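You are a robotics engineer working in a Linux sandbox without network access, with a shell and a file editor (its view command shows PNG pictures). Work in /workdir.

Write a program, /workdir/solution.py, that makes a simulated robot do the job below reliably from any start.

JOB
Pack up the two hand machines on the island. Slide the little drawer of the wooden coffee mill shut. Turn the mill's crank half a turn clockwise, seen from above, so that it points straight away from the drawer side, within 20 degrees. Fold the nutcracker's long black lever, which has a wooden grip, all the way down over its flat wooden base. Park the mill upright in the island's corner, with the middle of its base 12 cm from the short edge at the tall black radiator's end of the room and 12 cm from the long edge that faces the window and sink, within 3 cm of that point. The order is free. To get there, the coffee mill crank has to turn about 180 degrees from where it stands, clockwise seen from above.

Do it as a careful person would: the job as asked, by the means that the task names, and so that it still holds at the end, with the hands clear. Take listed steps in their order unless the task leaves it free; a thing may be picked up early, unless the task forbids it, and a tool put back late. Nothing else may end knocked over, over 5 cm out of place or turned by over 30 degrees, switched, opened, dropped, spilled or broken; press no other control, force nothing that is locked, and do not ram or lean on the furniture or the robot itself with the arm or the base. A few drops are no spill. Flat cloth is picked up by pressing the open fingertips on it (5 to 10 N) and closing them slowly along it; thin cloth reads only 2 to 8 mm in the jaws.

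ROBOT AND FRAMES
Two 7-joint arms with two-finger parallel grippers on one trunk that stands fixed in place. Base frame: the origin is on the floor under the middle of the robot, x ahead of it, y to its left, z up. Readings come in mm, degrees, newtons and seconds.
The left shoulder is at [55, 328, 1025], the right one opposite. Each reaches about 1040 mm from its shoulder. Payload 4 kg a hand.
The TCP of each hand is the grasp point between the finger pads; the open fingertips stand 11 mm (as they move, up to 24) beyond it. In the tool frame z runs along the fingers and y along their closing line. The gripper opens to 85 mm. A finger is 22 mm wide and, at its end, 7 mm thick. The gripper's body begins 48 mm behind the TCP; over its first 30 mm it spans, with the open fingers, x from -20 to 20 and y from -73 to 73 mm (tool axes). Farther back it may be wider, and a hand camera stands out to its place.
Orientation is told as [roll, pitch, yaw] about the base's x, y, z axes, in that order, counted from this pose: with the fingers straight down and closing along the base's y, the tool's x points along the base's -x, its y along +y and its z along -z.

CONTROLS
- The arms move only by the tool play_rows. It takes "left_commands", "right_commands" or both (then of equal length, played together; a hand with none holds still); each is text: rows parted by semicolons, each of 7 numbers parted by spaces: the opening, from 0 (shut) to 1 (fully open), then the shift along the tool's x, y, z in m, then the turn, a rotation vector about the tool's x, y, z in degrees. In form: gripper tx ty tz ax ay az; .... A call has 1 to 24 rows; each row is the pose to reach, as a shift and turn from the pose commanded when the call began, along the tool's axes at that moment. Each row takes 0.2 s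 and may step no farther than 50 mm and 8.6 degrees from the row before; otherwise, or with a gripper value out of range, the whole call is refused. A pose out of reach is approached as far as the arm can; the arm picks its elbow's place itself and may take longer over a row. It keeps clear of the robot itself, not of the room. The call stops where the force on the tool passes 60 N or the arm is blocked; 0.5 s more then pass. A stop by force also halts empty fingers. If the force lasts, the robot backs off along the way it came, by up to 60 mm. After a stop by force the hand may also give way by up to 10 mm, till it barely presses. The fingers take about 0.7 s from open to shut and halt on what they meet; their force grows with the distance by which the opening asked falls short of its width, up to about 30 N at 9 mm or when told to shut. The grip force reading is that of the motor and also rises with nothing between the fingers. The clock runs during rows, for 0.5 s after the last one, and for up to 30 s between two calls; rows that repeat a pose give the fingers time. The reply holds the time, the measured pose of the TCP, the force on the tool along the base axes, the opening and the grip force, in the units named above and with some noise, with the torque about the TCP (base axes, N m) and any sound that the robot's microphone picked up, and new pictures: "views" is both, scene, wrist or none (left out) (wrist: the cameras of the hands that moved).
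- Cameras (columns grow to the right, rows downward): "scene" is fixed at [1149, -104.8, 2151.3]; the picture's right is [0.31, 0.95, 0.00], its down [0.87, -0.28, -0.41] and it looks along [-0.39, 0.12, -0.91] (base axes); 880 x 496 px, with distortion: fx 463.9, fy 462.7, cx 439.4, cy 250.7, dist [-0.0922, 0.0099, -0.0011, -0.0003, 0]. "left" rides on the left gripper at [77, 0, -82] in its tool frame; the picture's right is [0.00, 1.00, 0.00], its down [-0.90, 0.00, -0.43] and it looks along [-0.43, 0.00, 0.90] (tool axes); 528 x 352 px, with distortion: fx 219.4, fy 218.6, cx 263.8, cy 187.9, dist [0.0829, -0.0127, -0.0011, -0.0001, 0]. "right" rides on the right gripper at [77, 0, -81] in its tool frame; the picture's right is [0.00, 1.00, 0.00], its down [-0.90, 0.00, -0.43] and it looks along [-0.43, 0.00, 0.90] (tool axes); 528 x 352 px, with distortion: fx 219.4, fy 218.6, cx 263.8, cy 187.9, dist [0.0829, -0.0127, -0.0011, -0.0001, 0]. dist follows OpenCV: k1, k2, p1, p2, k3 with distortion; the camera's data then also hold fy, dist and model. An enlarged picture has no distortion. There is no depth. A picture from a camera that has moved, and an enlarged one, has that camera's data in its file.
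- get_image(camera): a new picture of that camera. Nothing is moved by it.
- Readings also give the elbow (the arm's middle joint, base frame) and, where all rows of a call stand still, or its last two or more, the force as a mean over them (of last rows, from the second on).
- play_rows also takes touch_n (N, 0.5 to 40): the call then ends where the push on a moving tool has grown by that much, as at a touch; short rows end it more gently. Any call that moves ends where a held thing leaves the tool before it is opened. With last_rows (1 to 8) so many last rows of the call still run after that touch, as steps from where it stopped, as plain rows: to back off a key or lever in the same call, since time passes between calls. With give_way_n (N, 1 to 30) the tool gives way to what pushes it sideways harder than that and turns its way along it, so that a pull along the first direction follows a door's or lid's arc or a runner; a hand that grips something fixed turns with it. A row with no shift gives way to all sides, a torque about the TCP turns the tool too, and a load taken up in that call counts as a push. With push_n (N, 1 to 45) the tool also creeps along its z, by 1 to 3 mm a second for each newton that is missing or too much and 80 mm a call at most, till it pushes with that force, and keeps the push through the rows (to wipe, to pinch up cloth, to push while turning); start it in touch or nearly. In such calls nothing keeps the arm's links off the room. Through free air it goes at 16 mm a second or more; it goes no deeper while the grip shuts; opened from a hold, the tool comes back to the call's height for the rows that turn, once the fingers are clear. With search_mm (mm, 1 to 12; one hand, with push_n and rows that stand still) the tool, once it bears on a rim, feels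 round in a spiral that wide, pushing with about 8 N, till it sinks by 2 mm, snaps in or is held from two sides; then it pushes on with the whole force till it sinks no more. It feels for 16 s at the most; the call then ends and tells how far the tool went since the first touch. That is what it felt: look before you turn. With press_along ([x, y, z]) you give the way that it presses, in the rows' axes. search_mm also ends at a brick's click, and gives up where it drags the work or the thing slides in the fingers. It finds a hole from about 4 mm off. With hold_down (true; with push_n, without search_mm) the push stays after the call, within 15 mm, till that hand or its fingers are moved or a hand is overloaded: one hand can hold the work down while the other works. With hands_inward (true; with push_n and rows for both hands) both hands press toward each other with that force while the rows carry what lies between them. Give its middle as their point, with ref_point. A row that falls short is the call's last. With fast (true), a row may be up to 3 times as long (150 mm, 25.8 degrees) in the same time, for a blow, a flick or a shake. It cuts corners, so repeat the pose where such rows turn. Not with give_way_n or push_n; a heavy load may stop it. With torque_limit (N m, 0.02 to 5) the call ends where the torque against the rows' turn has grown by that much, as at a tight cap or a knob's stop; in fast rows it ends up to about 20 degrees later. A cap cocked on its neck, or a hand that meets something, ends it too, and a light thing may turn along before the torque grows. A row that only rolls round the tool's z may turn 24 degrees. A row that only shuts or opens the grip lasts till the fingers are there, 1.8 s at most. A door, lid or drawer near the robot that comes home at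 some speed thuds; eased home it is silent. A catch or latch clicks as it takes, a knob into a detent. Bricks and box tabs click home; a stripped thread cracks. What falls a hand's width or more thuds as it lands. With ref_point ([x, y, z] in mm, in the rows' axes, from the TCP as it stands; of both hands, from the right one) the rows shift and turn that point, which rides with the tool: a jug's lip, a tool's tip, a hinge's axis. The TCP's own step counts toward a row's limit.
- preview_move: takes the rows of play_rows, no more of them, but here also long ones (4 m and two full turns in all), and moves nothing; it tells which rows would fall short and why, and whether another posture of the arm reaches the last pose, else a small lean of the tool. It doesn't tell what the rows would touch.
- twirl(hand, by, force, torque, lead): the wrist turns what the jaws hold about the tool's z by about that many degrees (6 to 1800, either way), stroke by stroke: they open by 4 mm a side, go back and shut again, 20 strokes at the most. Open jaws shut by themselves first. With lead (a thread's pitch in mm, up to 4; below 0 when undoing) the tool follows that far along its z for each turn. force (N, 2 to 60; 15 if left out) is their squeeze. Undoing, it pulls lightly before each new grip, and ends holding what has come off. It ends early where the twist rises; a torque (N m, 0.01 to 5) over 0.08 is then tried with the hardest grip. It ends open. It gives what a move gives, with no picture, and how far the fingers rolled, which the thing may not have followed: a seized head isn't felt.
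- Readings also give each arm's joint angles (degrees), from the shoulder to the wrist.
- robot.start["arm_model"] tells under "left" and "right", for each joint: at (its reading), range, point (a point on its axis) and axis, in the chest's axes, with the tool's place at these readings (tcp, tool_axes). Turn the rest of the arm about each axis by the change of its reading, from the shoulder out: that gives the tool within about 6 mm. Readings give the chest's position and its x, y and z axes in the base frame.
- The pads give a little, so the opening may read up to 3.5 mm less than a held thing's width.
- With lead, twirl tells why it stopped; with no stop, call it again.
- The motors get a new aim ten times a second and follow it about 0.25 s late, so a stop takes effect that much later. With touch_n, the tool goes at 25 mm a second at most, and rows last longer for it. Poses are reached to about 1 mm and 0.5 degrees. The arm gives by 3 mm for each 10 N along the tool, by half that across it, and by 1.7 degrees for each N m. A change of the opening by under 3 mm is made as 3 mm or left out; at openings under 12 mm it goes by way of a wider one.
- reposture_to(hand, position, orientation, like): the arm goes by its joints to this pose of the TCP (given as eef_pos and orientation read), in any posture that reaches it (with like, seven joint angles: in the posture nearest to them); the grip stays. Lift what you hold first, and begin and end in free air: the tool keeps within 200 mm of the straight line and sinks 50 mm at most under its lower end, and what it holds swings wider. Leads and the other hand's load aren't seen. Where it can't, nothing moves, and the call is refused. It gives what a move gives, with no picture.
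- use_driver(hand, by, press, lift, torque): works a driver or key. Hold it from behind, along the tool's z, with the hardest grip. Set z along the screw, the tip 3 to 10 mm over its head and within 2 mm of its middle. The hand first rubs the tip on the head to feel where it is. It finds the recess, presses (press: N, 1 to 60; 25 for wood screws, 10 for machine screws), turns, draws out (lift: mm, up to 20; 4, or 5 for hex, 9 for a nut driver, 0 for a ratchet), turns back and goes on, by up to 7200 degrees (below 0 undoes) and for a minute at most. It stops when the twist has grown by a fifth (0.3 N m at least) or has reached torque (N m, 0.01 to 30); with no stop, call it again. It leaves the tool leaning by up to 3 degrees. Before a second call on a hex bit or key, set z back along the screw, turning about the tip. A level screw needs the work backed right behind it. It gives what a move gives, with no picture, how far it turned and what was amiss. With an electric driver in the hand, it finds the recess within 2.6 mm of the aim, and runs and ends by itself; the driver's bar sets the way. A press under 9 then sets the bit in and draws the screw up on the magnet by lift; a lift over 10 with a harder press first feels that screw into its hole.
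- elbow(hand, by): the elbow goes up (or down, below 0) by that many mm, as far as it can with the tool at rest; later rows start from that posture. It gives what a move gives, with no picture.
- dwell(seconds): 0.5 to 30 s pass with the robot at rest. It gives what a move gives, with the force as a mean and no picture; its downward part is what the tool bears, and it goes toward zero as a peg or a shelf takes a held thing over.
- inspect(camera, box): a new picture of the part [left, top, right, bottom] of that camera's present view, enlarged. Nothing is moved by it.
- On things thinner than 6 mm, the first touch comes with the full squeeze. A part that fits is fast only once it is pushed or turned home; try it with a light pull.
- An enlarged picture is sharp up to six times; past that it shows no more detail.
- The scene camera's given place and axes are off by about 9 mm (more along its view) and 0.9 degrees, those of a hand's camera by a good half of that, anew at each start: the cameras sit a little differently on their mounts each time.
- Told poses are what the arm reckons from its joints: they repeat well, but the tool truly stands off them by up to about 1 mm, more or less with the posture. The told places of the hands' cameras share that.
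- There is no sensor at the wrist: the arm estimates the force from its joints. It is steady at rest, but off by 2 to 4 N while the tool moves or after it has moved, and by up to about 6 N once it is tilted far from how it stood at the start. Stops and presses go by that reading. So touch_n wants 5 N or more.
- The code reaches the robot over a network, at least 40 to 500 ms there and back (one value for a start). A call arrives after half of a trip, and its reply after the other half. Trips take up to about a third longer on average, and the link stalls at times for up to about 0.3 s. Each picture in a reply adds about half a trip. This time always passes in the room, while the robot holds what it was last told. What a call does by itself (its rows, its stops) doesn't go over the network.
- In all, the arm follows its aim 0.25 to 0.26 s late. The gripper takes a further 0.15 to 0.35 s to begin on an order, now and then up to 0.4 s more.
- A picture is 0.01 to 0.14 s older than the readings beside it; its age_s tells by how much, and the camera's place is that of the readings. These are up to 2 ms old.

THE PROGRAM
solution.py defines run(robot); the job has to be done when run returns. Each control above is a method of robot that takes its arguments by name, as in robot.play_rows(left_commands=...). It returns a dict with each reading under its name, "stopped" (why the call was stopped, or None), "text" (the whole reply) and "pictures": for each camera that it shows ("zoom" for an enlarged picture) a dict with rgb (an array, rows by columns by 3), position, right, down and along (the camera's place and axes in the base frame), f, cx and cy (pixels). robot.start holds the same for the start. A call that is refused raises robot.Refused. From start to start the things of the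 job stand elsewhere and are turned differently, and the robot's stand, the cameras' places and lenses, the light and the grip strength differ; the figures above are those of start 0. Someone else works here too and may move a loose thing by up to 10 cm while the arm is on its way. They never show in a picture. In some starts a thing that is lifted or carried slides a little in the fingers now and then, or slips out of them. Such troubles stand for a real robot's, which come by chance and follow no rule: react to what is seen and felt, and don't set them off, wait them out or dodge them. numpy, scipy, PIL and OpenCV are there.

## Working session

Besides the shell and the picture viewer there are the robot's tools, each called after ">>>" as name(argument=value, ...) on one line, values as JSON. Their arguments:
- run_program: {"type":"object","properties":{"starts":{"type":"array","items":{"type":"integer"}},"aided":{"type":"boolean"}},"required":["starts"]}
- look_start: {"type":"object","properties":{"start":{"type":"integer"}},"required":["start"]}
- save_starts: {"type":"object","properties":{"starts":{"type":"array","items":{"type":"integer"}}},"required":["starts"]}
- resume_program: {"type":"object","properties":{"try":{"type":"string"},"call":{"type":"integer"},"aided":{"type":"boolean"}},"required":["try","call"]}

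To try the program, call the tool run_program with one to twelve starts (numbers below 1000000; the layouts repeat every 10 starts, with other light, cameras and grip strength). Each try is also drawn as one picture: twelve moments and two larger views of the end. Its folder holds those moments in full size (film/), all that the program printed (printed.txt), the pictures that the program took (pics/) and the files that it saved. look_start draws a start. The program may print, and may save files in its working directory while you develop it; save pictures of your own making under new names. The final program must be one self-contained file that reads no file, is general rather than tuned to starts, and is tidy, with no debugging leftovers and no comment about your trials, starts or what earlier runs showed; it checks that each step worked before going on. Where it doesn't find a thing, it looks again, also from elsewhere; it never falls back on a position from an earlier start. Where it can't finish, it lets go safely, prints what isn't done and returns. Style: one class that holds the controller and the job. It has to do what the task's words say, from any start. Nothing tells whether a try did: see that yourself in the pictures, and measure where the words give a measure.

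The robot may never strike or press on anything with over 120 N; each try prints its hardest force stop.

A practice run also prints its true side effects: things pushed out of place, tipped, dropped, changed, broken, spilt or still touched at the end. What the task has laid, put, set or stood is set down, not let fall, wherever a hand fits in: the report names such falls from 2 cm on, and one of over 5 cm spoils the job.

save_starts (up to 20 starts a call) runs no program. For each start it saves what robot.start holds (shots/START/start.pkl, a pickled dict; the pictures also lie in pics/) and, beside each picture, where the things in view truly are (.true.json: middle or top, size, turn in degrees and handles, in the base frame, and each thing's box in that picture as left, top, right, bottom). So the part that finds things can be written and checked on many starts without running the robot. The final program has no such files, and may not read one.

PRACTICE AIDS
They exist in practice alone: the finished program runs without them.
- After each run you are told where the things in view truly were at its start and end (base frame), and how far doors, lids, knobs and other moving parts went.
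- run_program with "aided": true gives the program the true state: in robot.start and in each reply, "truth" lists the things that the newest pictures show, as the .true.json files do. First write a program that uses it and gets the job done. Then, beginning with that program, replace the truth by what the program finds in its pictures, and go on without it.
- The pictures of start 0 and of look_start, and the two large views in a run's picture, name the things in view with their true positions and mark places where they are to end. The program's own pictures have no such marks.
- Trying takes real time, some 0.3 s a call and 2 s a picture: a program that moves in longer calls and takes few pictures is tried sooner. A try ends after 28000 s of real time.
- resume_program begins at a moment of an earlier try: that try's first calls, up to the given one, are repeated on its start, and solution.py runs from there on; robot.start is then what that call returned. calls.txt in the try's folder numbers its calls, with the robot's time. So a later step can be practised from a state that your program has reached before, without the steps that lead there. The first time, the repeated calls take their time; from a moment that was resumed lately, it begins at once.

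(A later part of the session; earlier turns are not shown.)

View /workdir/pics/all0.png

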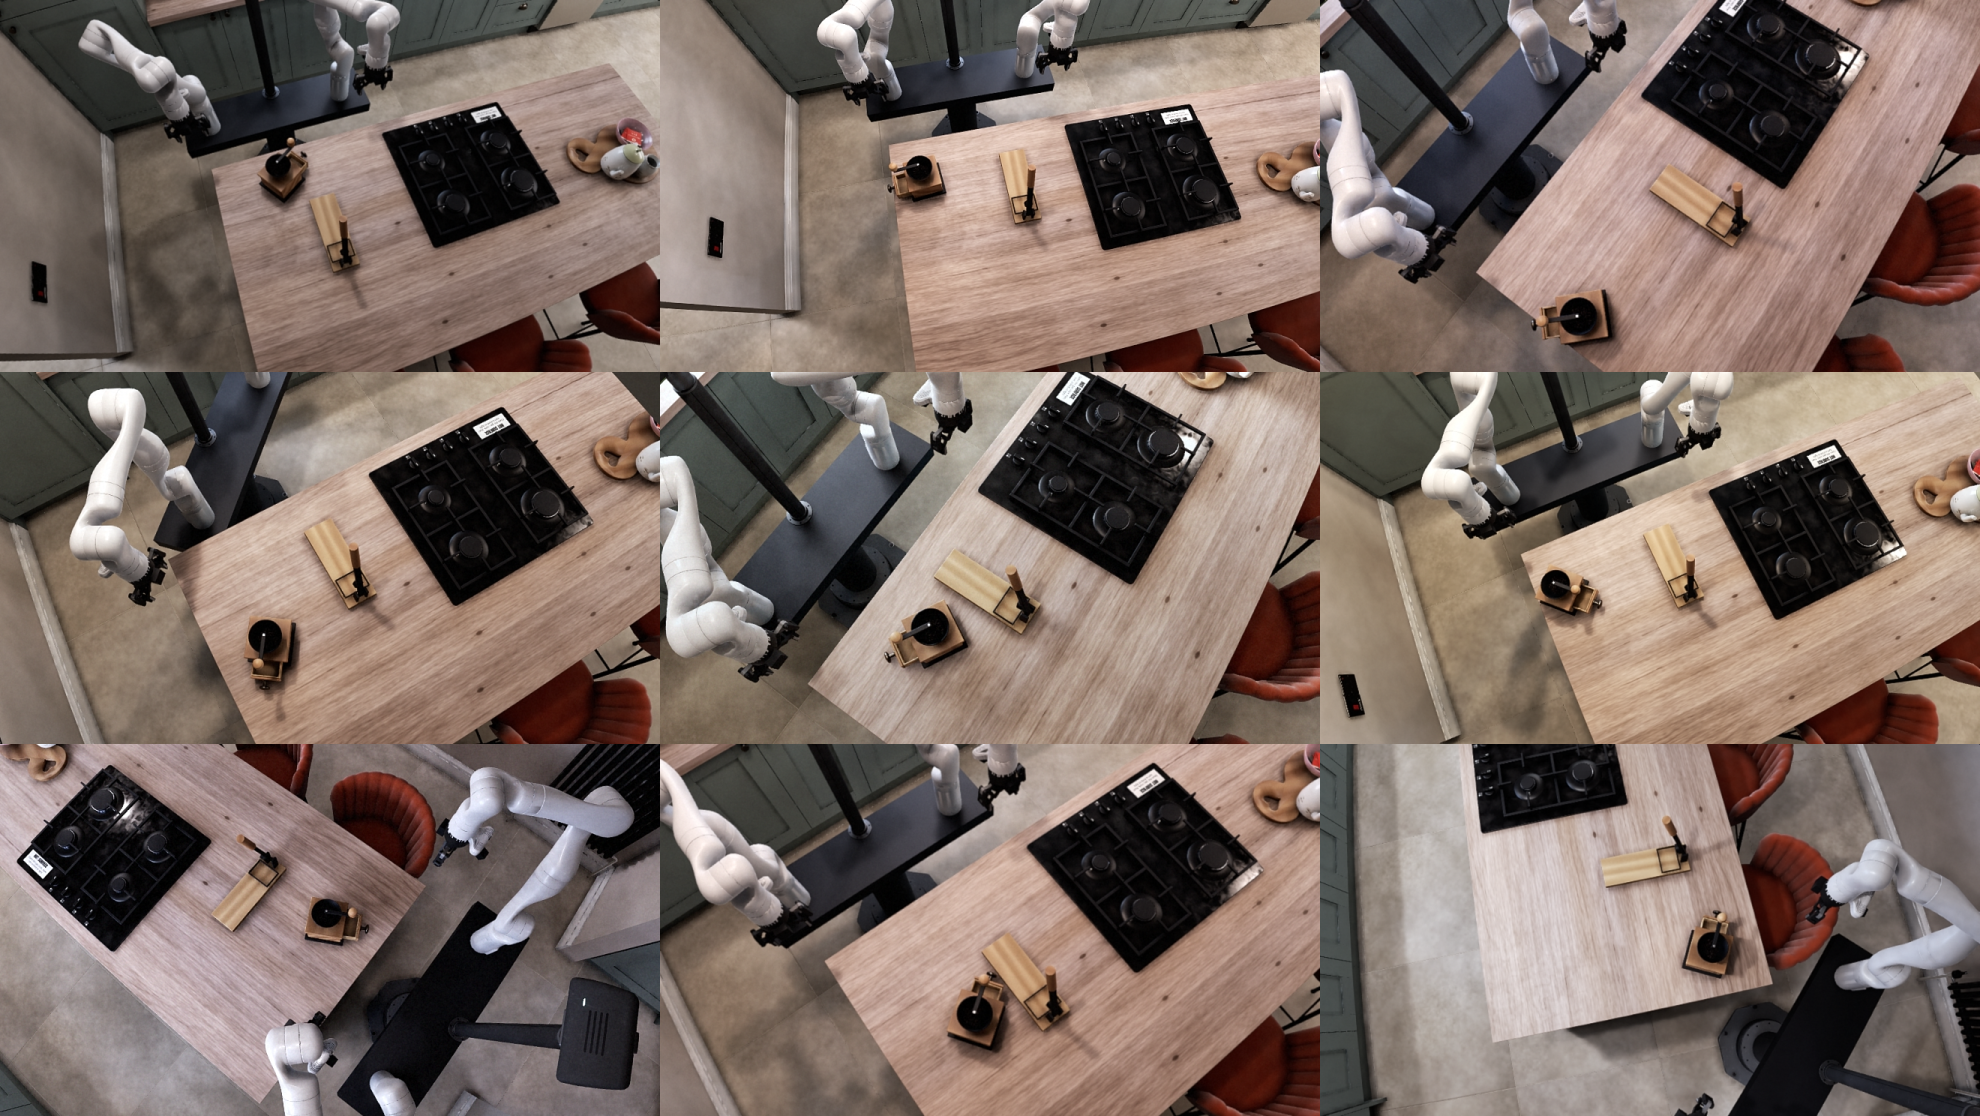

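View /workdir/pics/all1.png

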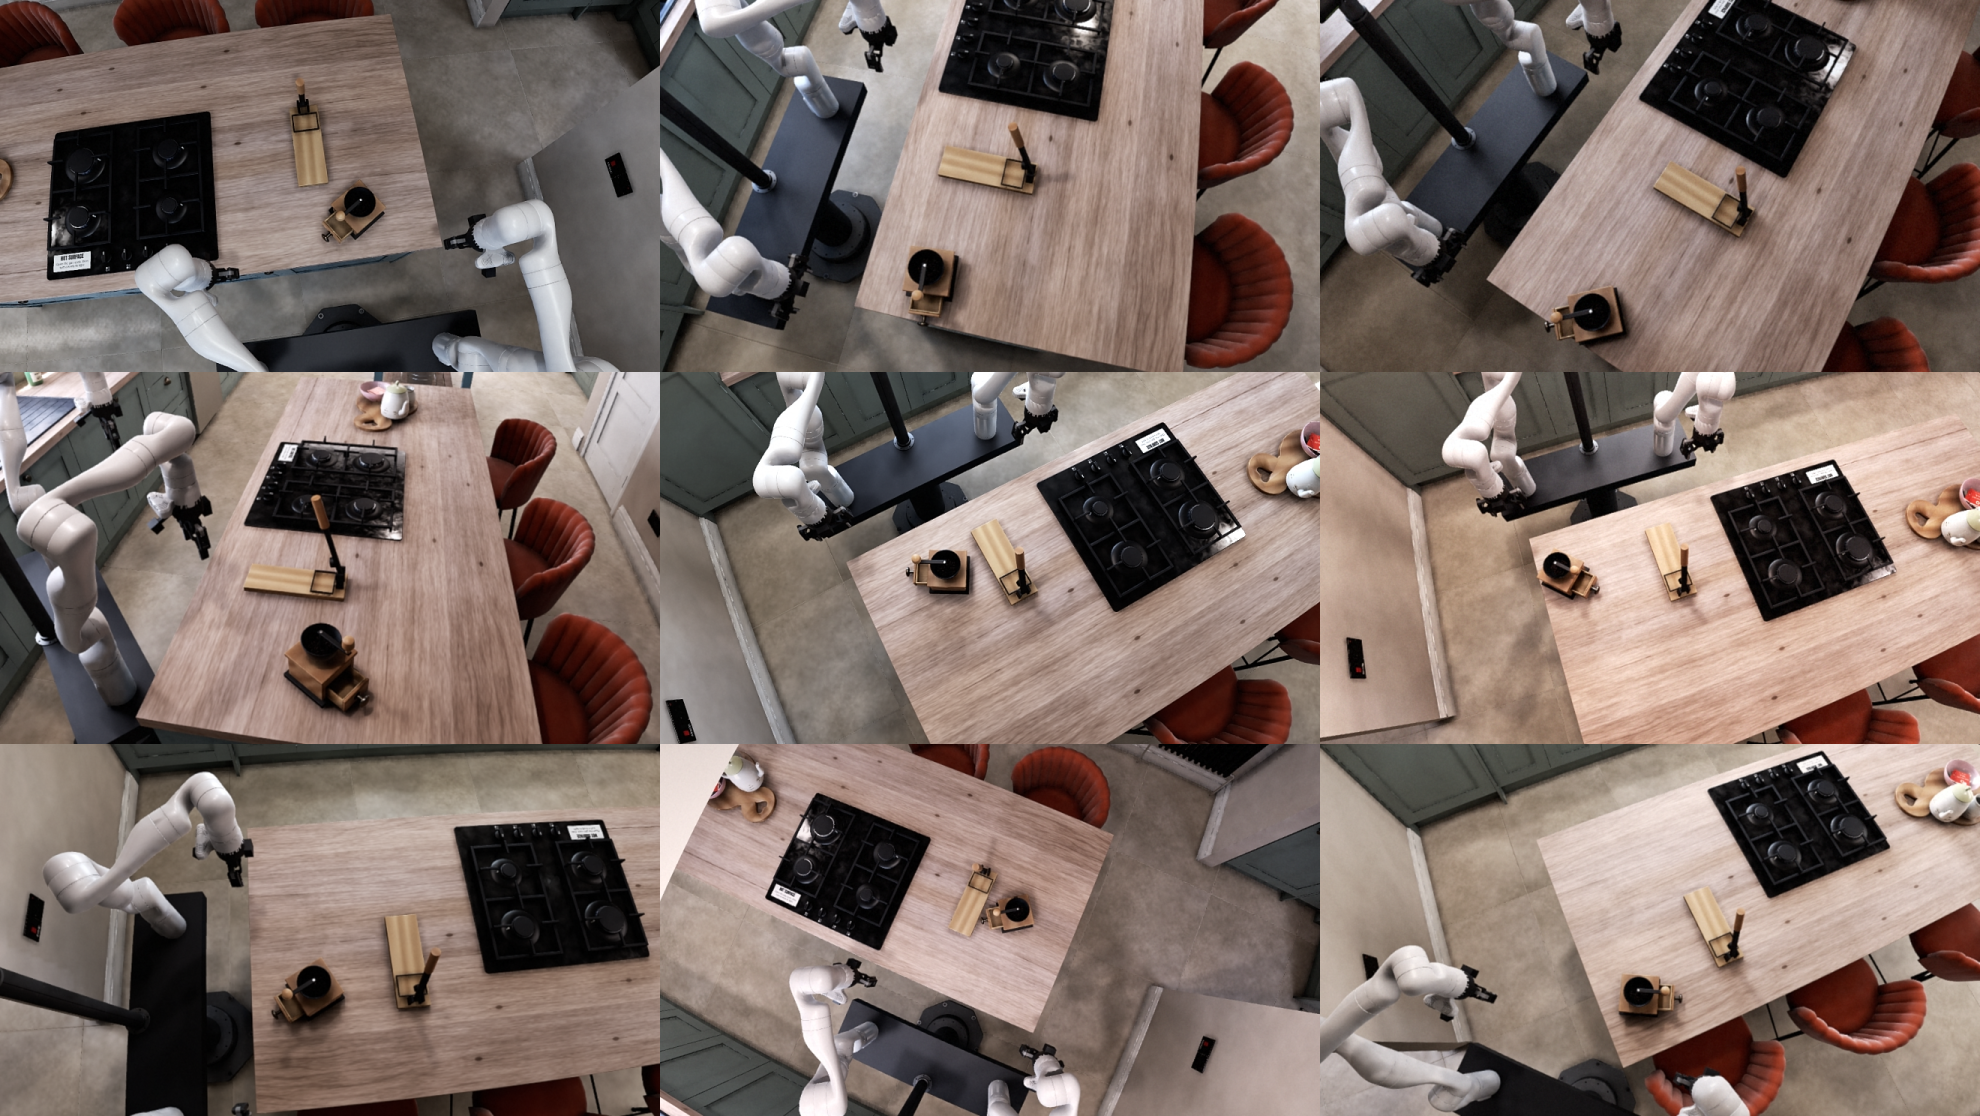

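```bash
cd /workdir; python3 -c "
import json
for i in (4,13):
  for x in json.load(open(f'shots/{i}/pics/000_scene.true.json'))['things']:
    if 'nut' in x['name'] or 'pan' in x['name']: print(x)
"
cat > crop.py <<'E'
import json,pickle,numpy as np,cv2
ims=[];im2=[]
for i in range(20):
    t={x['name']:x for x in json.load(open(f'shots/{i}/pics/000_scene.true.json'))['things']}
    d=pickle.load(open(f'shots/{i}/start.pkl','rb'))
    im=d['pictures']['scene']['rgb']
    b=t['coffee mill']['box'];c=((b[0]+b[2])/2,(b[1]+b[3])/2)
    ims.append(cv2.resize(cv2.getRectSubPix(im,(130,130),c),None,fx=3,fy=3,interpolation=cv2.INTER_CUBIC))
cv2.imwrite('pics/mills.png',np.vstack([np.hstack(ims[j*5:j*5+5]) for j in range(4)])[...,::-1])
E
python3 crop.py
```

```text
{'name': 'nutcracker lever', 'centre': [733.0, 90.0, 1112.0], 'handles': [[715.0, 90.0, 1184.0]], 'moves': 'turns', 'axis': [0.0, 1.0, 0.0], 'pivot': [773.0, 90.0, 968.0], 'now': 74.9, 'shut_open': [75.0, 0.0], 'box': [460, 257, 496, 326]}
{'name': 'bench nutcracker', 'centre': [644.0, 90.0, 947.0], 'size': [290.0, 100.0, 75.0], 'yaw': -180.0, 'tilt': 0, 'foot_top_z': [910.0, 985.0], 'box': [365, 235, 508, 350]}
{'name': 'right pan support', 'centre': [740.0, 475.0, 942.0], 'size': [224.0, 400.0, 50.0], 'yaw': -90.0, 'tilt': 0, 'foot_top_z': [917.0, 967.0], 'box': [465, 92, 672, 263]}
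{'name': 'nutcracker lever', 'centre': [675.0, -477.0, 1112.0], 'handles': [[662.0, -464.0, 1184.0]], 'moves': 'turns', 'axis': [0.71, 0.71, 0.0], 'pivot': [703.0, -505.0, 968.0], 'now': 74.9, 'shut_open': [75.0, 0.0], 'box': [414, 164, 458, 270]}
{'name': 'bench nutcracker', 'centre': [612.0, -414.0, 947.0], 'size': [290.0, 100.0, 75.0], 'yaw': 135.0, 'tilt': 0, 'foot_top_z': [910.0, 985.0], 'box': [324, 255, 464, 307]}
```

View /workdir/pics/mills.png

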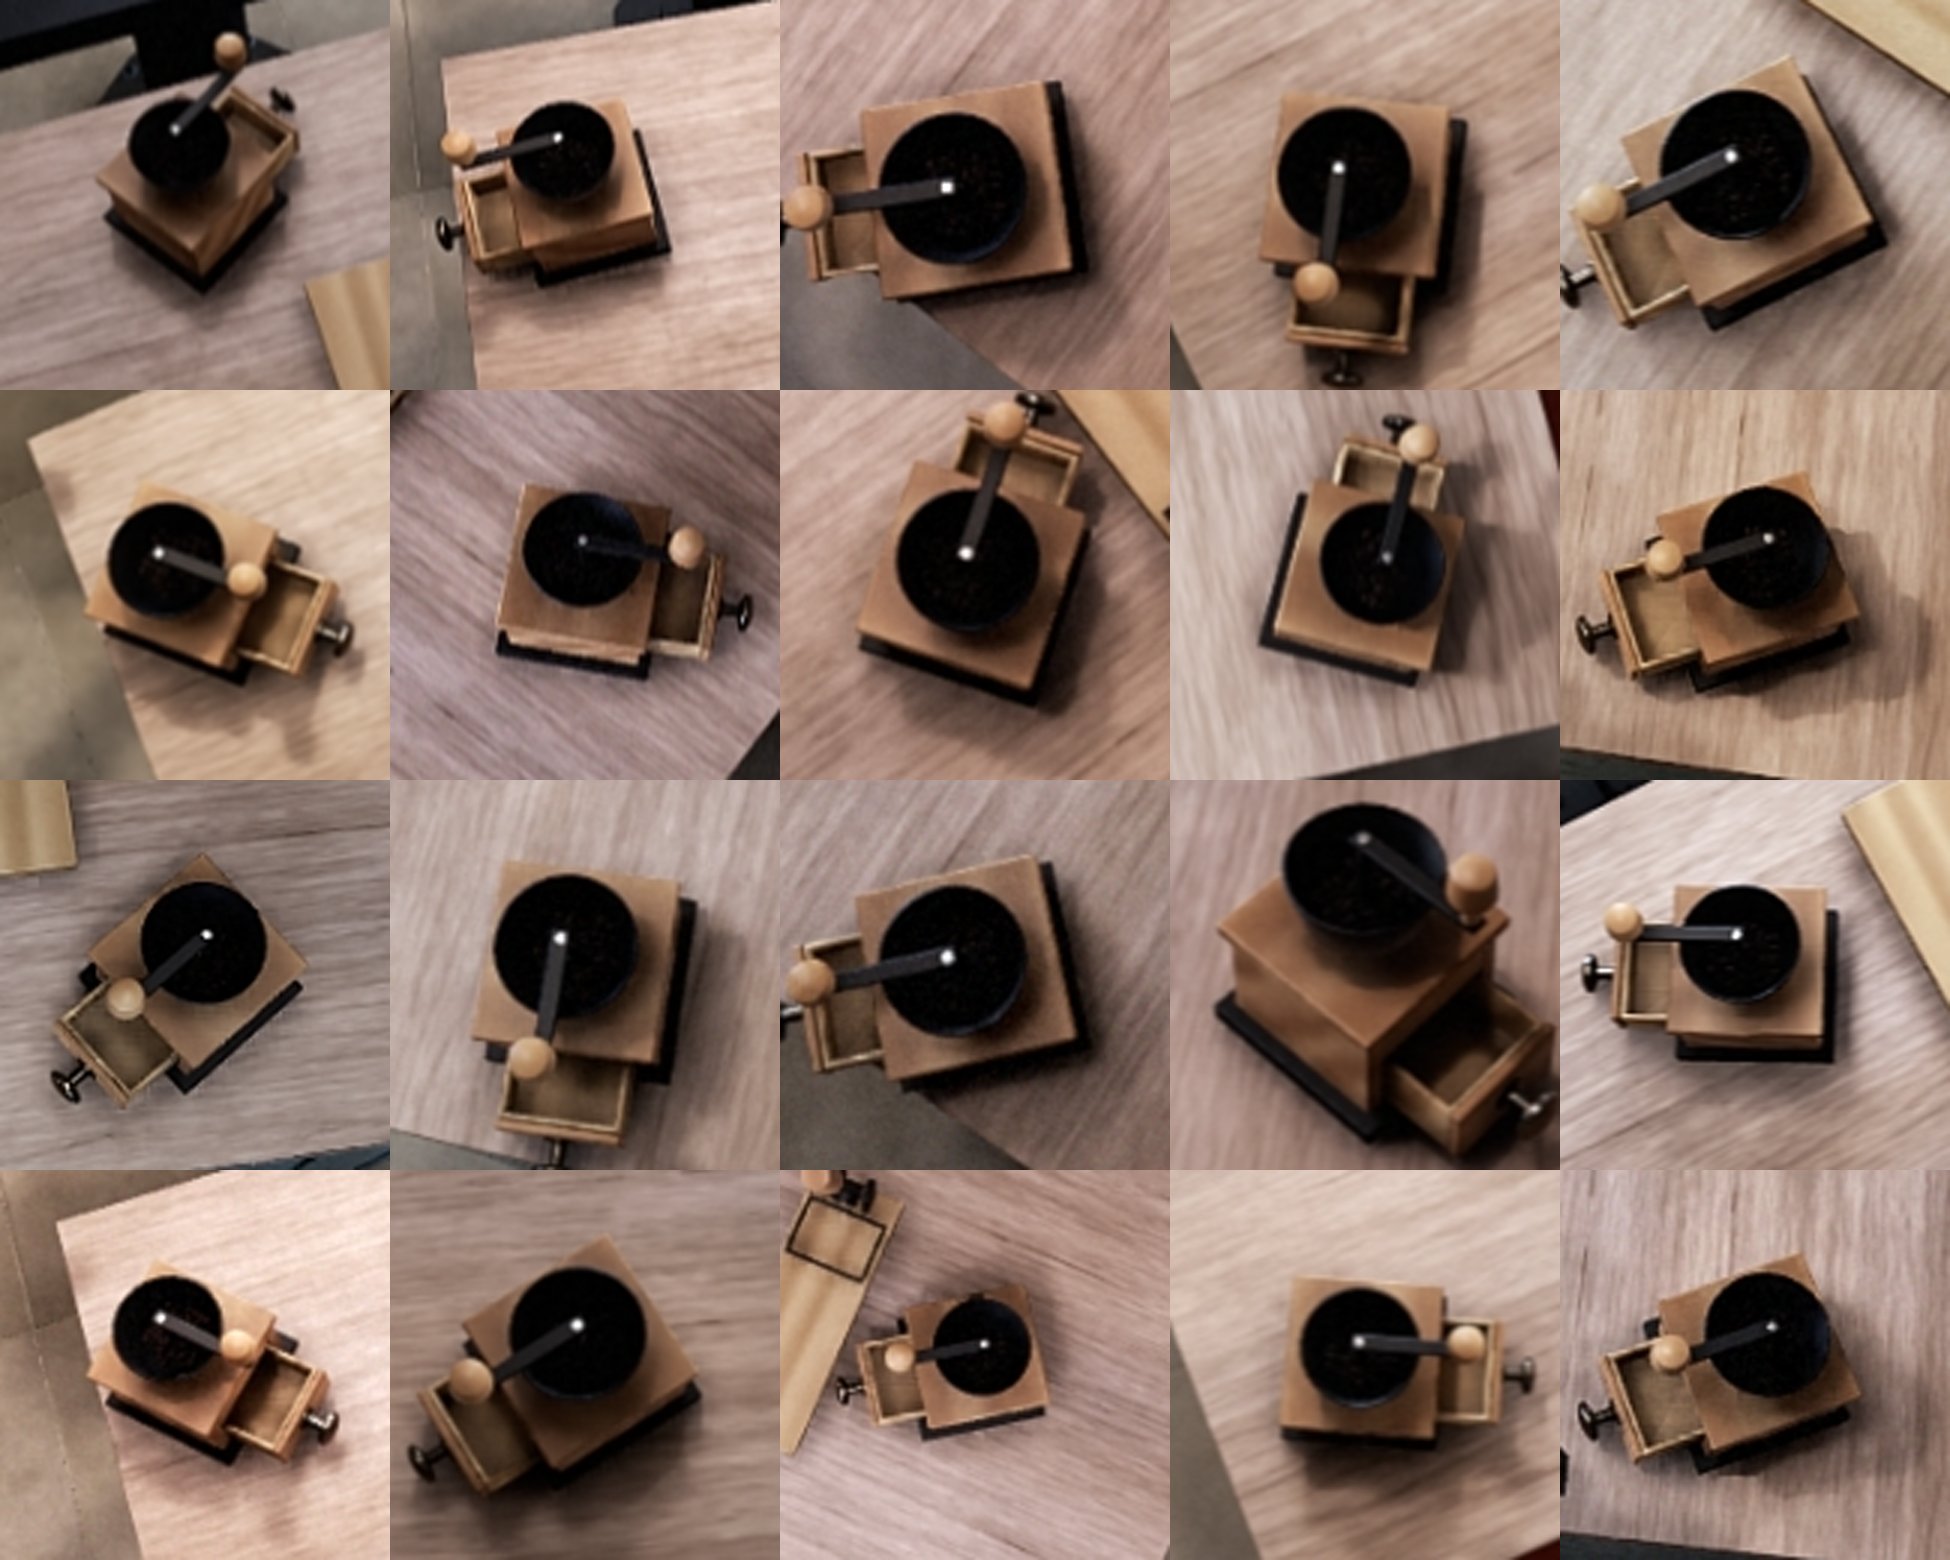

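```bash
cd /workdir; cat > solution.py <<'E'
import pickle, numpy as np
def run(robot):
    t={x['name']:x for x in robot.start['truth']} if isinstance(robot.start['truth'],list) else robot.start['truth']
    print(type(robot.start['truth']), list(t))
    print(dir(robot))
    out={}
    for n in ('coffee mill','nutcracker lever'):
        print(t[n])
    p=robot.start['pictures']['scene']
    def proj(P):
        d=np.array(P)-p['position']
        return p['cx']+p['f']*(d@p['right'])/(d@p['along']),p['cy']+p['f']*(d@p['down'])/(d@p['along'])
    c=proj(np.array(t['coffee mill']['centre'])+[0,0,20])
    r=robot.inspect(camera='scene',box=[int(c[0]-90),int(c[1]-80),int(c[0]+90),int(c[1]+80)])
    print(r['text']); print({k:(v.shape if k=='rgb' else v) for k,v in r['pictures']['zoom'].items()})
    out['mill']=r['pictures']['zoom']
    l=t['nutcracker lever']
    ax=np.array(l['axis']); d=np.cross([0,0,1],ax)
    c=proj(np.array(l['pivot'])+d*100+[0,0,90])
    r=robot.inspect(camera='scene',box=[int(c[0]-100),int(c[1]-90),int(c[0]+100),int(c[1]+90)])
    out['nut']=r['pictures']['zoom']
    print(r['text']); print({k:(v.shape if k=='rgb' else v) for k,v in r['pictures']['zoom'].items()})
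    r=robot.preview_move(right_commands='1 -0.5 0 0 0 0 0')
    print(r)
    pickle.dump(out,open('zoom.pkl','wb'))
E
```

```text
(no output)
```

>>> run_program(starts=[13], aided=true)

```text
start 13: the program ran to its end; ended at 0 s after 3 calls; force stops 0; side effects: nutcracker lever was not taken as far as it goes; picture: runs/003_start13/film.png
truly, at the start (base frame, mm): coffee mill drawer middle [497.0, -785.0, 945.0], slid to 50.0 (shut 0.0, open 70.0); coffee mill crank middle [494.0, -770.0, 1098.0], turned to 90.0 degrees (shut 0.0, open 360.0); nutcracker lever middle [675.0, -477.0, 1112.0], turned to 74.9 degrees (shut 75.0, open 0.0); coffee mill middle [484.0, -711.0, 985.0], turned 10.0 degrees; island far end top [651.0, -622.0, 910.0], turned 135.0 degrees; bench nutcracker middle [612.0, -414.0, 947.0], turned 135.0 degrees
truly, at the end (base frame, mm): coffee mill drawer middle [497.0, -785.0, 945.0], slid to 50.0 (shut 0.0, open 70.0); coffee mill crank middle [494.0, -770.0, 1098.0], turned to 90.0 degrees (shut 0.0, open 360.0); nutcracker lever middle [675.0, -477.0, 1112.0], turned to 74.9 degrees (shut 75.0, open 0.0); coffee mill middle [484.0, -711.0, 985.0], turned 10.0 degrees; island far end top [651.0, -622.0, 910.0], turned 135.0 degrees; bench nutcracker middle [612.0, -414.0, 947.0], turned 135.0 degrees
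truly, parts that move: coffee mill drawer slides from 0 (shut) to 70 (open) mm: 50 at the start, 50 to 50 on the way, 50 at the end; coffee mill crank turns from 0 (shut) to 360 (open) degrees: 90 at the start, 90 to 90 on the way, 90 at the end; nutcracker lever turns from 75 (shut) to 0 (open) degrees: 74.9 at the start, 74.9 to 74.9 on the way, 74.9 at the end
tatic_attributes__', '__str__', '__subclasshook__', '__weakref__', '_answer', '_n', 'start']
{'name': 'coffee mill', 'centre': [484.0, -711.0, 985.0], 'size': [130.0, 130.0, 151.0], 'yaw': 10.0, 'tilt': 0, 'foot_top_z': [910.0, 1061.0]}
{'name': 'nutcracker lever', 'centre': [675.0, -477.0, 1112.0], 'handles': [[662.0, -464.0, 1184.0]], 'moves': 'turns', 'axis': [0.71, 0.71, 0.0], 'pivot': [703.0, -505.0, 968.0], 'now': 74.9, 'shut_open': [75.0, 0.0]}
3.05 times; it has an f, cx and cy of its own
{'position': array([  123.1, -1224.9,  1875. ]), 'right': array([ 0.8007, -0.5991,  0.    ]), 'down': array([-0.4133, -0.5524, -0.7239]), 'along': array([ 0.4336,  0.5796, -0.6899]), 'f': 1900.8, 'cx': 475.1, 'cy': -108.3, 'age_s': 0.054, 'rgb': (497, 880, 3)}
2.74 times; it has an f, cx and cy of its own
{'position': array([  123.1, -1224.9,  1875. ]), 'right': array([ 0.8007, -0.5991,  0.    ]), 'down': array([-0.4133, -0.5524, -0.7239]), 'along': array([ 0.4336,  0.5796, -0.6899]), 'f': 1705.3, 'cx': 532.2, 'cy': 328.0, 'age_s': 0.107, 'rgb': (497, 880, 3)}
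{'stopped': None, 'text': 'right hand would fall short: row 1 (row 1: joint 6, 7 at its end (1 is at the shoulder); short by 211.0 mm and 0.0 degrees; no clear posture reaches the last pose from here)', 'right hand would fall short': 'row 1 (row 1: joint 6, 7 at its end (1 is at the shoulder); short by 211.0 mm and 0.0 degrees; no clear posture reaches the last pose from here)', 'truth': [{'name': 'coffee mill drawer', 'centre': [497.0, -785.0, 945.0], 'handles': [[508.0, -844.0, 950.0]], 'moves': 'slides', 'axis': [0.18, -0.98, 0.0], 'now': 50.0, 'shut_open': [0.0, 70.0]}, {'name': 'coffee mill crank', 'centre': [494.0, -770.0, 1098.0], 'handles': [[498.0, -788.0, 1110.0]], 'moves': 'turns', 'axis': [0.0, 0.0, -1.0], 'pivot': [484.0, -711.0, 1080.0], 'now': 90.0, 'shut_open': [0.0, 360.0]}, {'name': 'nutcracker lever', 'centre': [675.0, -477.0, 1112.0], 'handles': [[662.0, -464.0, 1184.0]], 'moves': 'turns', 'axis': [0.71, 0.71, 0.0], 'pivot': [703.0, -505.0, 968.0], 'now': 74.9, 'shut_open': [75.0, 0.0]}, {'name': 'coffee mill', 'centre': [484.0, -711.0, 985.0], 'size': [130.0, 130.0, 151.0], 'yaw': 10.0, 'tilt': 0, 'foot_top_z': [910.0, 1061.0]}, {'name': 'island far end', 'top': [651.0, -622.0, 910.0], 'size': [800.0, 600.0], 'yaw': 135.0}, {'name': 'bench nutcracker', 'centre': [612.0, -414.0, 947.0], 'size': [290.0, 100.0, 75.0], 'yaw': 135.0, 'tilt': 0, 'foot_top_z': [910.0, 985.0]}], 'pictures': {}}
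```

```bash
cd /workdir; ls -R runs/003_start13 | head -40; cat runs/003_start13/calls.txt; head -c 1500 runs/003_start13/printed.txt
```

```text
runs/003_start13:
calls.txt
film
film.png
pics
printed.txt
solution.py
zoom.pkl

runs/003_start13/film:
00_0s.png
01_0s.png
02_0s.png
03_0s.png
04_0s.png
05_0s.png
06_0s.png
07_0s.png
08_0s.png
09_0s.png
10_0s.png
11_0s.png

runs/003_start13/pics:
000_left.json
000_left.png
000_right.json
000_right.png
000_scene.json
000_scene.png
001_zoom.json
001_zoom.png
002_zoom.json
002_zoom.png
1 0.1 s inspect
2 0.2 s inspect
3 0.4 s preview_move
<class 'list'> ['coffee mill drawer', 'coffee mill crank', 'nutcracker lever', 'coffee mill', 'island far end', 'bench nutcracker']
['Refused', '__class__', '__delattr__', '__dict__', '__dir__', '__doc__', '__eq__', '__firstlineno__', '__format__', '__ge__', '__getattr__', '__getattribute__', '__getstate__', '__gt__', '__hash__', '__init__', '__init_subclass__', '__le__', '__lt__', '__module__', '__ne__', '__new__', '__reduce__', '__reduce_ex__', '__repr__', '__setattr__', '__sizeof__', '__static_attributes__', '__str__', '__subclasshook__', '__weakref__', '_answer', '_n', 'start']
{'name': 'coffee mill', 'centre': [484.0, -711.0, 985.0], 'size': [130.0, 130.0, 151.0], 'yaw': 10.0, 'tilt': 0, 'foot_top_z': [910.0, 1061.0]}
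{'name': 'nutcracker lever', 'centre': [675.0, -477.0, 1112.0], 'handles': [[662.0, -464.0, 1184.0]], 'moves': 'turns', 'axis': [0.71, 0.71, 0.0], 'pivot': [703.0, -505.0, 968.0], 'now': 74.9, 'shut_open': [75.0, 0.0]}
3.05 times; it has an f, cx and cy of its own
{'position': array([  123.1, -1224.9,  1875. ]), 'right': array([ 0.8007, -0.5991,  0.    ]), 'down': array([-0.4133, -0.5524, -0.7239]), 'along': array([ 0.4336,  0.5796, -0.6899]), 'f': 1900.8, 'cx': 475.1, 'cy': -108.3, 'age_s': 0.054, 'rgb': (497, 880, 3)}
2.74 times; it has an f, cx and cy of its own
{'position': array([  123.1, -1224.9,  1875. ]), 'right': array([ 0.8007, -0.5991,  0.    ]), 'down': array([-0.4133, -0.5524, -0.7239]), 'along': array([ 0.4336,  0.5796, -0.6899]), 'f': 1705.3,
```

View /workdir/runs/003_start13/pics/001_zoom.png

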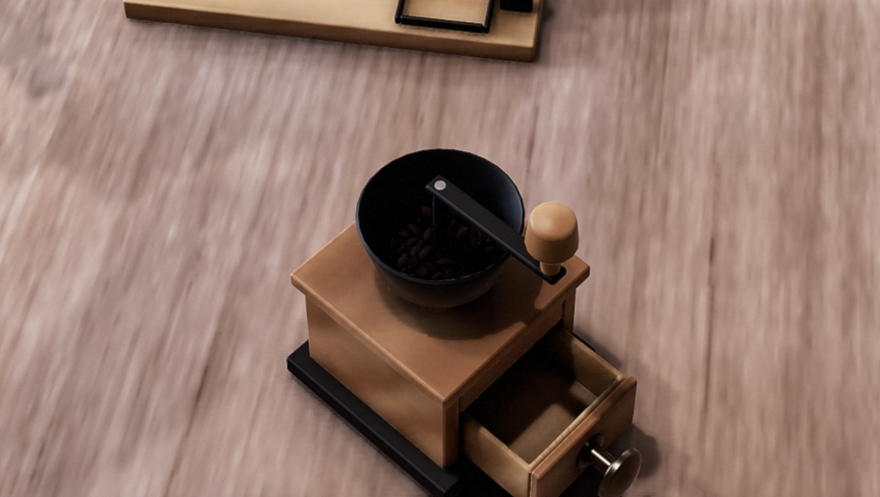

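View /workdir/runs/003_start13/pics/002_zoom.png

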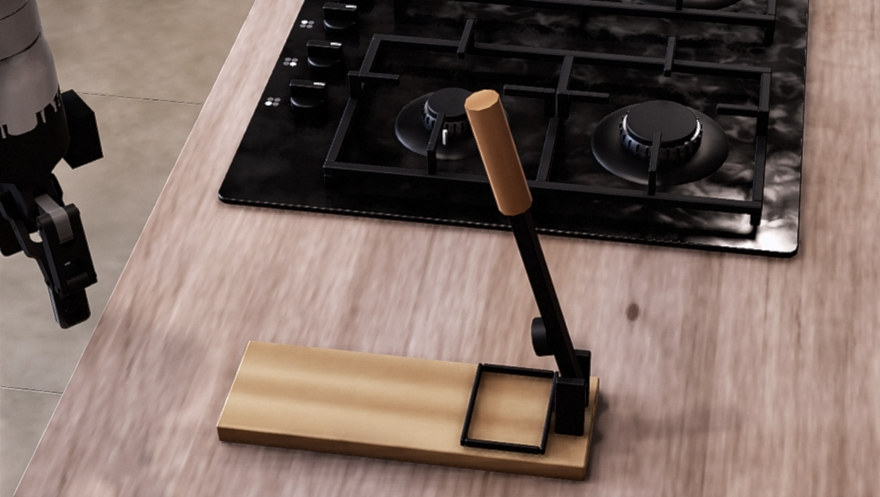

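View /workdir/runs/003_start13/film.png

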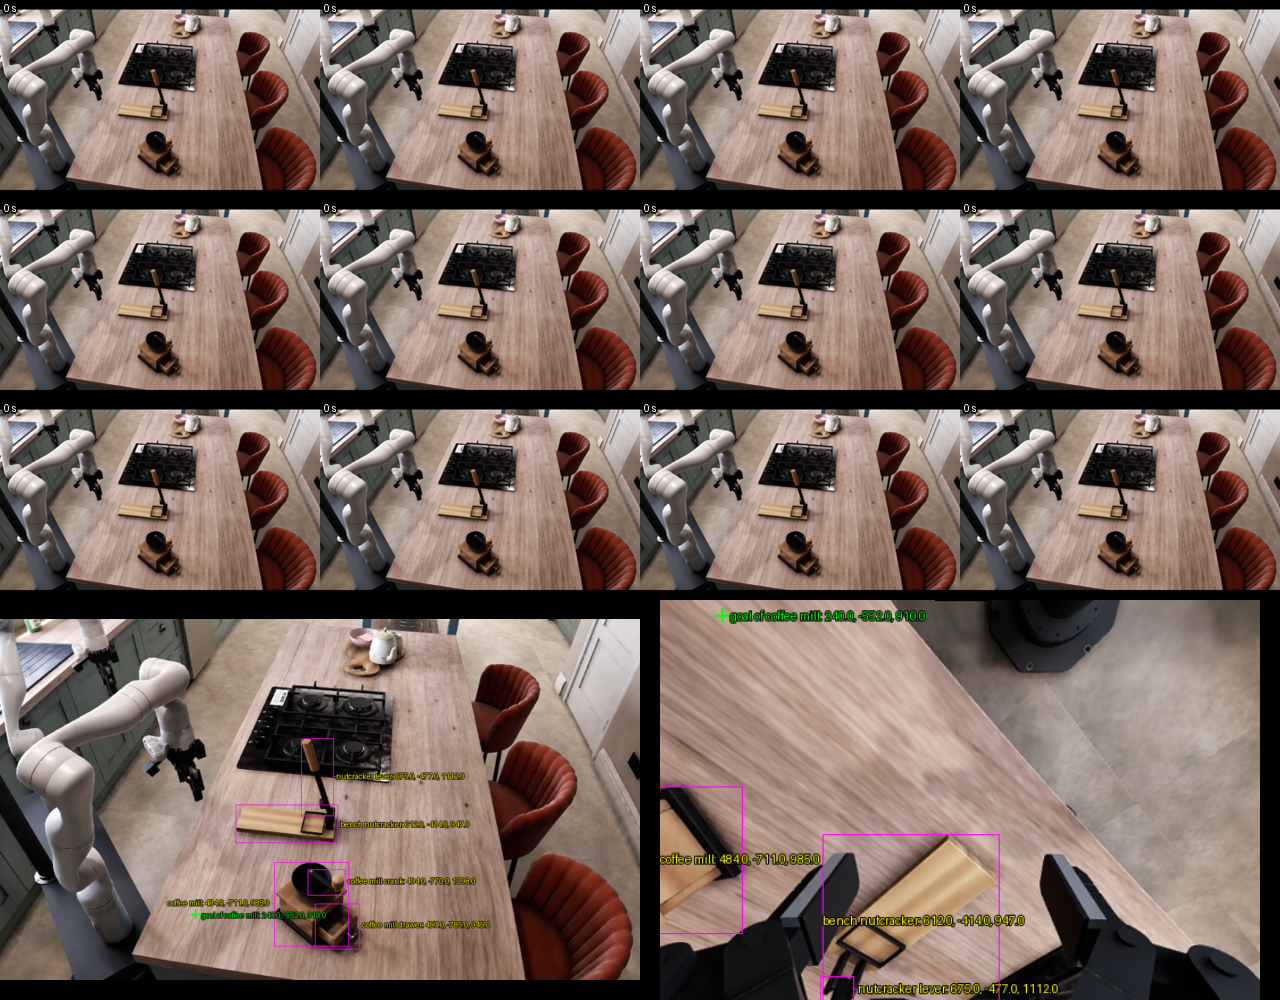

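```bash
cd /workdir; cat > solution.py <<'E'
import pickle, numpy as np, cv2
def run(robot):
    t={x['name']:x for x in robot.start['truth']}
    out={'truth':t,'start':robot.start['pictures']['scene']}
    p=robot.start['pictures']['scene']
    def proj(P):
        d=np.array(P)-p['position']
        q=np.array([[d@p['right'],d@p['down'],d@p['along']]])
        K=np.array([[p['f'],0,p['cx']],[0,p['fy'],p['cy']],[0,0,1]])
        return cv2.projectPoints(q,np.zeros(3),np.zeros(3),K,p['dist'])[0].ravel()
    def zoom(P,h):
        c=proj(P); s=p['f']/((np.array(P)-p['position'])@p['along'])*h
        b=[max(0,int(c[0]-s*1.77)),max(0,int(c[1]-s)),min(880,int(c[0]+s*1.77)),min(496,int(c[1]+s))]
        r=robot.inspect(camera='scene',box=b); print(b,r['text'])
        return r['pictures']['zoom']
    out['mill']=zoom(np.array(t['coffee mill']['centre'])+[0,0,20],150)
    l=t['nutcracker lever']
    ax=np.array(l['axis']); d=np.cross([0,0,1],ax)
    out['nut']=zoom(np.array(l['pivot'])+d*100+[0,0,70],220)
    pickle.dump(out,open('zoom.pkl','wb'))
E
```

```text
(no output)
```

>>> run_program(starts=[0,6,13,23], aided=true)

```text
start 0: the program ran to its end; ended at 0 s after 2 calls; force stops 0; side effects: nutcracker lever was not taken as far as it goes; picture: runs/004_start0/film.png
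truly, at the start (base frame, mm): coffee mill drawer middle [499.0, -16.0, 945.0], slid to 50.0 (shut 0.0, open 70.0); coffee mill crank middle [507.0, -28.0, 1098.0], turned to 90.0 degrees (shut 0.0, open 360.0); nutcracker lever middle [884.0, 49.0, 1112.0], turned to 74.9 degrees (shut 75.0, open 0.0); coffee mill middle [540.0, -78.0, 985.0], turned -146.0 degrees; island far end top [850.0, 20.0, 910.0], turned -180.0 degrees; front right hob knob middle [497.0, 535.0, 928.0], turned to 0.0 degrees (shut 0.0, open 150.0); rear right hob knob middle [497.0, 605.0, 928.0], turned to 0.0 degrees (shut 0.0, open 150.0); front right burner cap middle [640.0, 525.0, 941.0], turned 180.0 degrees; front left hob knob middle [497.0, 675.0, 928.0], turned to 0.0 degrees (shut 0.0, open 150.0)
truly, at the end (base frame, mm): coffee mill drawer middle [499.0, -16.0, 945.0], slid to 50.0 (shut 0.0, open 70.0); coffee mill crank middle [507.0, -28.0, 1098.0], turned to 90.0 degrees (shut 0.0, open 360.0); nutcracker lever middle [884.0, 49.0, 1112.0], turned to 74.9 degrees (shut 75.0, open 0.0); coffee mill middle [540.0, -78.0, 985.0], turned -146.0 degrees; island far end top [850.0, 20.0, 910.0], turned -180.0 degrees; front right hob knob middle [497.0, 535.0, 928.0], turned to 0.0 degrees (shut 0.0, open 150.0); rear right hob knob middle [497.0, 605.0, 928.0], turned to 0.0 degrees (shut 0.0, open 150.0); front right burner cap middle [640.0, 525.0, 941.0], turned 180.0 degrees; front left hob knob middle [497.0, 675.0, 928.0], turned to 0.0 degrees (shut 0.0, open 150.0)
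truly, parts that move: coffee mill drawer slides from 0 (shut) to 70 (open) mm: 50 at the start, 50 to 50 on the way, 50 at the end; coffee mill crank turns from 0 (shut) to 360 (open) degrees: 90 at the start, 90 to 90 on the way, 90 at the end; nutcracker lever turns from 75 (shut) to 0 (open) degrees: 74.9 at the start, 74.9 to 74.9 on the way, 74.9 at the end; front right hob knob turns from 0 (shut) to 150 (open) degrees: 0 at the start, 0 to 0 on the way, 0 at the end; rear right hob knob turns from 0 (shut) to 150 (open) degrees: 0 at the start, 0 to 0 on the way, 0 at the end; front left hob knob turns from 0 (shut) to 150 (open) degrees: 0 at the start, 0 to 0 on the way, 0 at the end
[285, 171, 477, 279] 4.53 times; it has an f, cx and cy of its own
[302, 214, 613, 389] 2.77 times; it has an f, cx and cy of its own

start 6: the program ran to its end; ended at 1 s after 2 calls; force stops 0; side effects: nutcracker lever was not taken as far as it goes; picture: runs/004_start6/film.png
truly, at the start (base frame, mm): coffee mill drawer middle [486.0, -16.0, 945.0], slid to 50.0 (shut 0.0, open 70.0); coffee mill crank middle [499.0, -9.0, 1098.0], turned to 90.0 degrees (shut 0.0, open 360.0); nutcracker lever middle [840.0, 2.0, 1112.0], turned to 74.9 degrees (shut 75.0, open 0.0); coffee mill middle [552.0, 19.0, 985.0], turned -62.0 degrees; island far end top [720.0, 150.0, 910.0], turned 90.0 degrees
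truly, at the end (base frame, mm): coffee mill drawer middle [486.0, -16.0, 945.0], slid to 50.0 (shut 0.0, open 70.0); coffee mill crank middle [499.0, -9.0, 1098.0], turned to 90.0 degrees (shut 0.0, open 360.0); nutcracker lever middle [840.0, 2.0, 1112.0], turned to 74.9 degrees (shut 75.0, open 0.0); coffee mill middle [552.0, 19.0, 985.0], turned -62.0 degrees; island far end top [720.0, 150.0, 910.0], turned 90.0 degrees
truly, parts that move: coffee mill drawer slides from 0 (shut) to 70 (open) mm: 50 at the start, 50 to 50 on the way, 50 at the end; coffee mill crank turns from 0 (shut) to 360 (open) degrees: 90 at the start, 90 to 90 on the way, 90 at the end; nutcracker lever turns from 75 (shut) to 0 (open) degrees: 74.9 at the start, 74.9 to 74.9 on the way, 74.9 at the end
[325, 161, 548, 287] 3.91 times; it has an f, cx and cy of its own
[167, 71, 494, 256] 2.58 times; it has an f, cx and cy of its own

start 13: the program ran to its end; ended at 0 s after 2 calls; force stops 0; side effects: nutcracker lever was not taken as far as it goes; picture: runs/004_start13/film.png
truly, at the start (base frame, mm): coffee mill drawer middle [497.0, -785.0, 945.0], slid to 50.0 (shut 0.0, open 70.0); coffee mill crank middle [494.0, -770.0, 1098.0], turned to 90.0 degrees (shut 0.0, open 360.0); nutcracker lever middle [675.0, -477.0, 1112.0], turned to 74.9 degrees (shut 75.0, open 0.0); coffee mill middle [484.0, -711.0, 985.0], turned 10.0 degrees; island far end top [651.0, -622.0, 910.0], turned 135.0 degrees; bench nutcracker middle [612.0, -414.0, 947.0], turned 135.0 degrees
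truly, at the end (base frame, mm): coffee mill drawer middle [497.0, -785.0, 945.0], slid to 50.0 (shut 0.0, open 70.0); coffee mill crank middle [494.0, -770.0, 1098.0], turned to 90.0 degrees (shut 0.0, open 360.0); nutcracker lever middle [675.0, -477.0, 1112.0], turned to 74.9 degrees (shut 75.0, open 0.0); coffee mill middle [484.0, -711.0, 985.0], turned 10.0 degrees; island far end top [651.0, -622.0, 910.0], turned 135.0 degrees; bench nutcracker middle [612.0, -414.0, 947.0], turned 135.0 degrees
truly, parts that move: coffee mill drawer slides from 0 (shut) to 70 (open) mm: 50 at the start, 50 to 50 on the way, 50 at the end; coffee mill crank turns from 0 (shut) to 360 (open) degrees: 90 at the start, 90 to 90 on the way, 90 at the end; nutcracker lever turns from 75 (shut) to 0 (open) degrees: 74.9 at the start, 74.9 to 74.9 on the way, 74.9 at the end
[271, 277, 585, 454] 2.75 times; it has an f, cx and cy of its own
[213, 121, 599, 339] 2.24 times; it has an f, cx and cy of its own

start 23: the program ran to its end; ended at 1 s after 2 calls; force stops 0; side effects: nutcracker lever was not taken as far as it goes; picture: runs/004_start23/film.png
truly, at the start (base frame, mm): coffee mill drawer middle [497.0, -785.0, 945.0], slid to 50.0 (shut 0.0, open 70.0); coffee mill crank middle [494.0, -770.0, 1098.0], turned to 90.0 degrees (shut 0.0, open 360.0); nutcracker lever middle [675.0, -477.0, 1112.0], turned to 74.9 degrees (shut 75.0, open 0.0); coffee mill middle [484.0, -711.0, 985.0], turned 10.0 degrees; island far end top [651.0, -622.0, 910.0], turned 135.0 degrees
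truly, at the end (base frame, mm): coffee mill drawer middle [497.0, -785.0, 945.0], slid to 50.0 (shut 0.0, open 70.0); coffee mill crank middle [494.0, -770.0, 1098.0], turned to 90.0 degrees (shut 0.0, open 360.0); nutcracker lever middle [675.0, -477.0, 1112.0], turned to 74.9 degrees (shut 75.0, open 0.0); coffee mill middle [484.0, -711.0, 985.0], turned 10.0 degrees; island far end top [651.0, -622.0, 910.0], turned 135.0 degrees
truly, parts that move: coffee mill drawer slides from 0 (shut) to 70 (open) mm: 50 at the start, 50 to 50 on the way, 50 at the end; coffee mill crank turns from 0 (shut) to 360 (open) degrees: 90 at the start, 90 to 90 on the way, 90 at the end; nutcracker lever turns from 75 (shut) to 0 (open) degrees: 74.9 at the start, 74.9 to 74.9 on the way, 74.9 at the end
[277, 257, 469, 366] 4.45 times; it has an f, cx and cy of its own
[334, 179, 604, 332] 3.19 times; it has an f, cx and cy of its own
```

```bash
cd /workdir; python3 -c "
import cv2,numpy as np
ims=[cv2.imread(f'runs/004_start{s}/pics/001_zoom.png') for s in (0,6,13,23)]
print([i.shape for i in ims])
ims=[cv2.resize(i[:490,150:730],None,fx=1.5,fy=1.5,interpolation=cv2.INTER_CUBIC) for i in ims]
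ims=[(255*(i/255.)**0.7).astype(np.uint8) for i in ims]
cv2.imwrite('pics/z.png',np.vstack([np.hstack(ims[:2]),np.hstack(ims[2:])]))"
```

```text
[(497, 880, 3), (497, 880, 3), (497, 880, 3), (497, 880, 3)]
```

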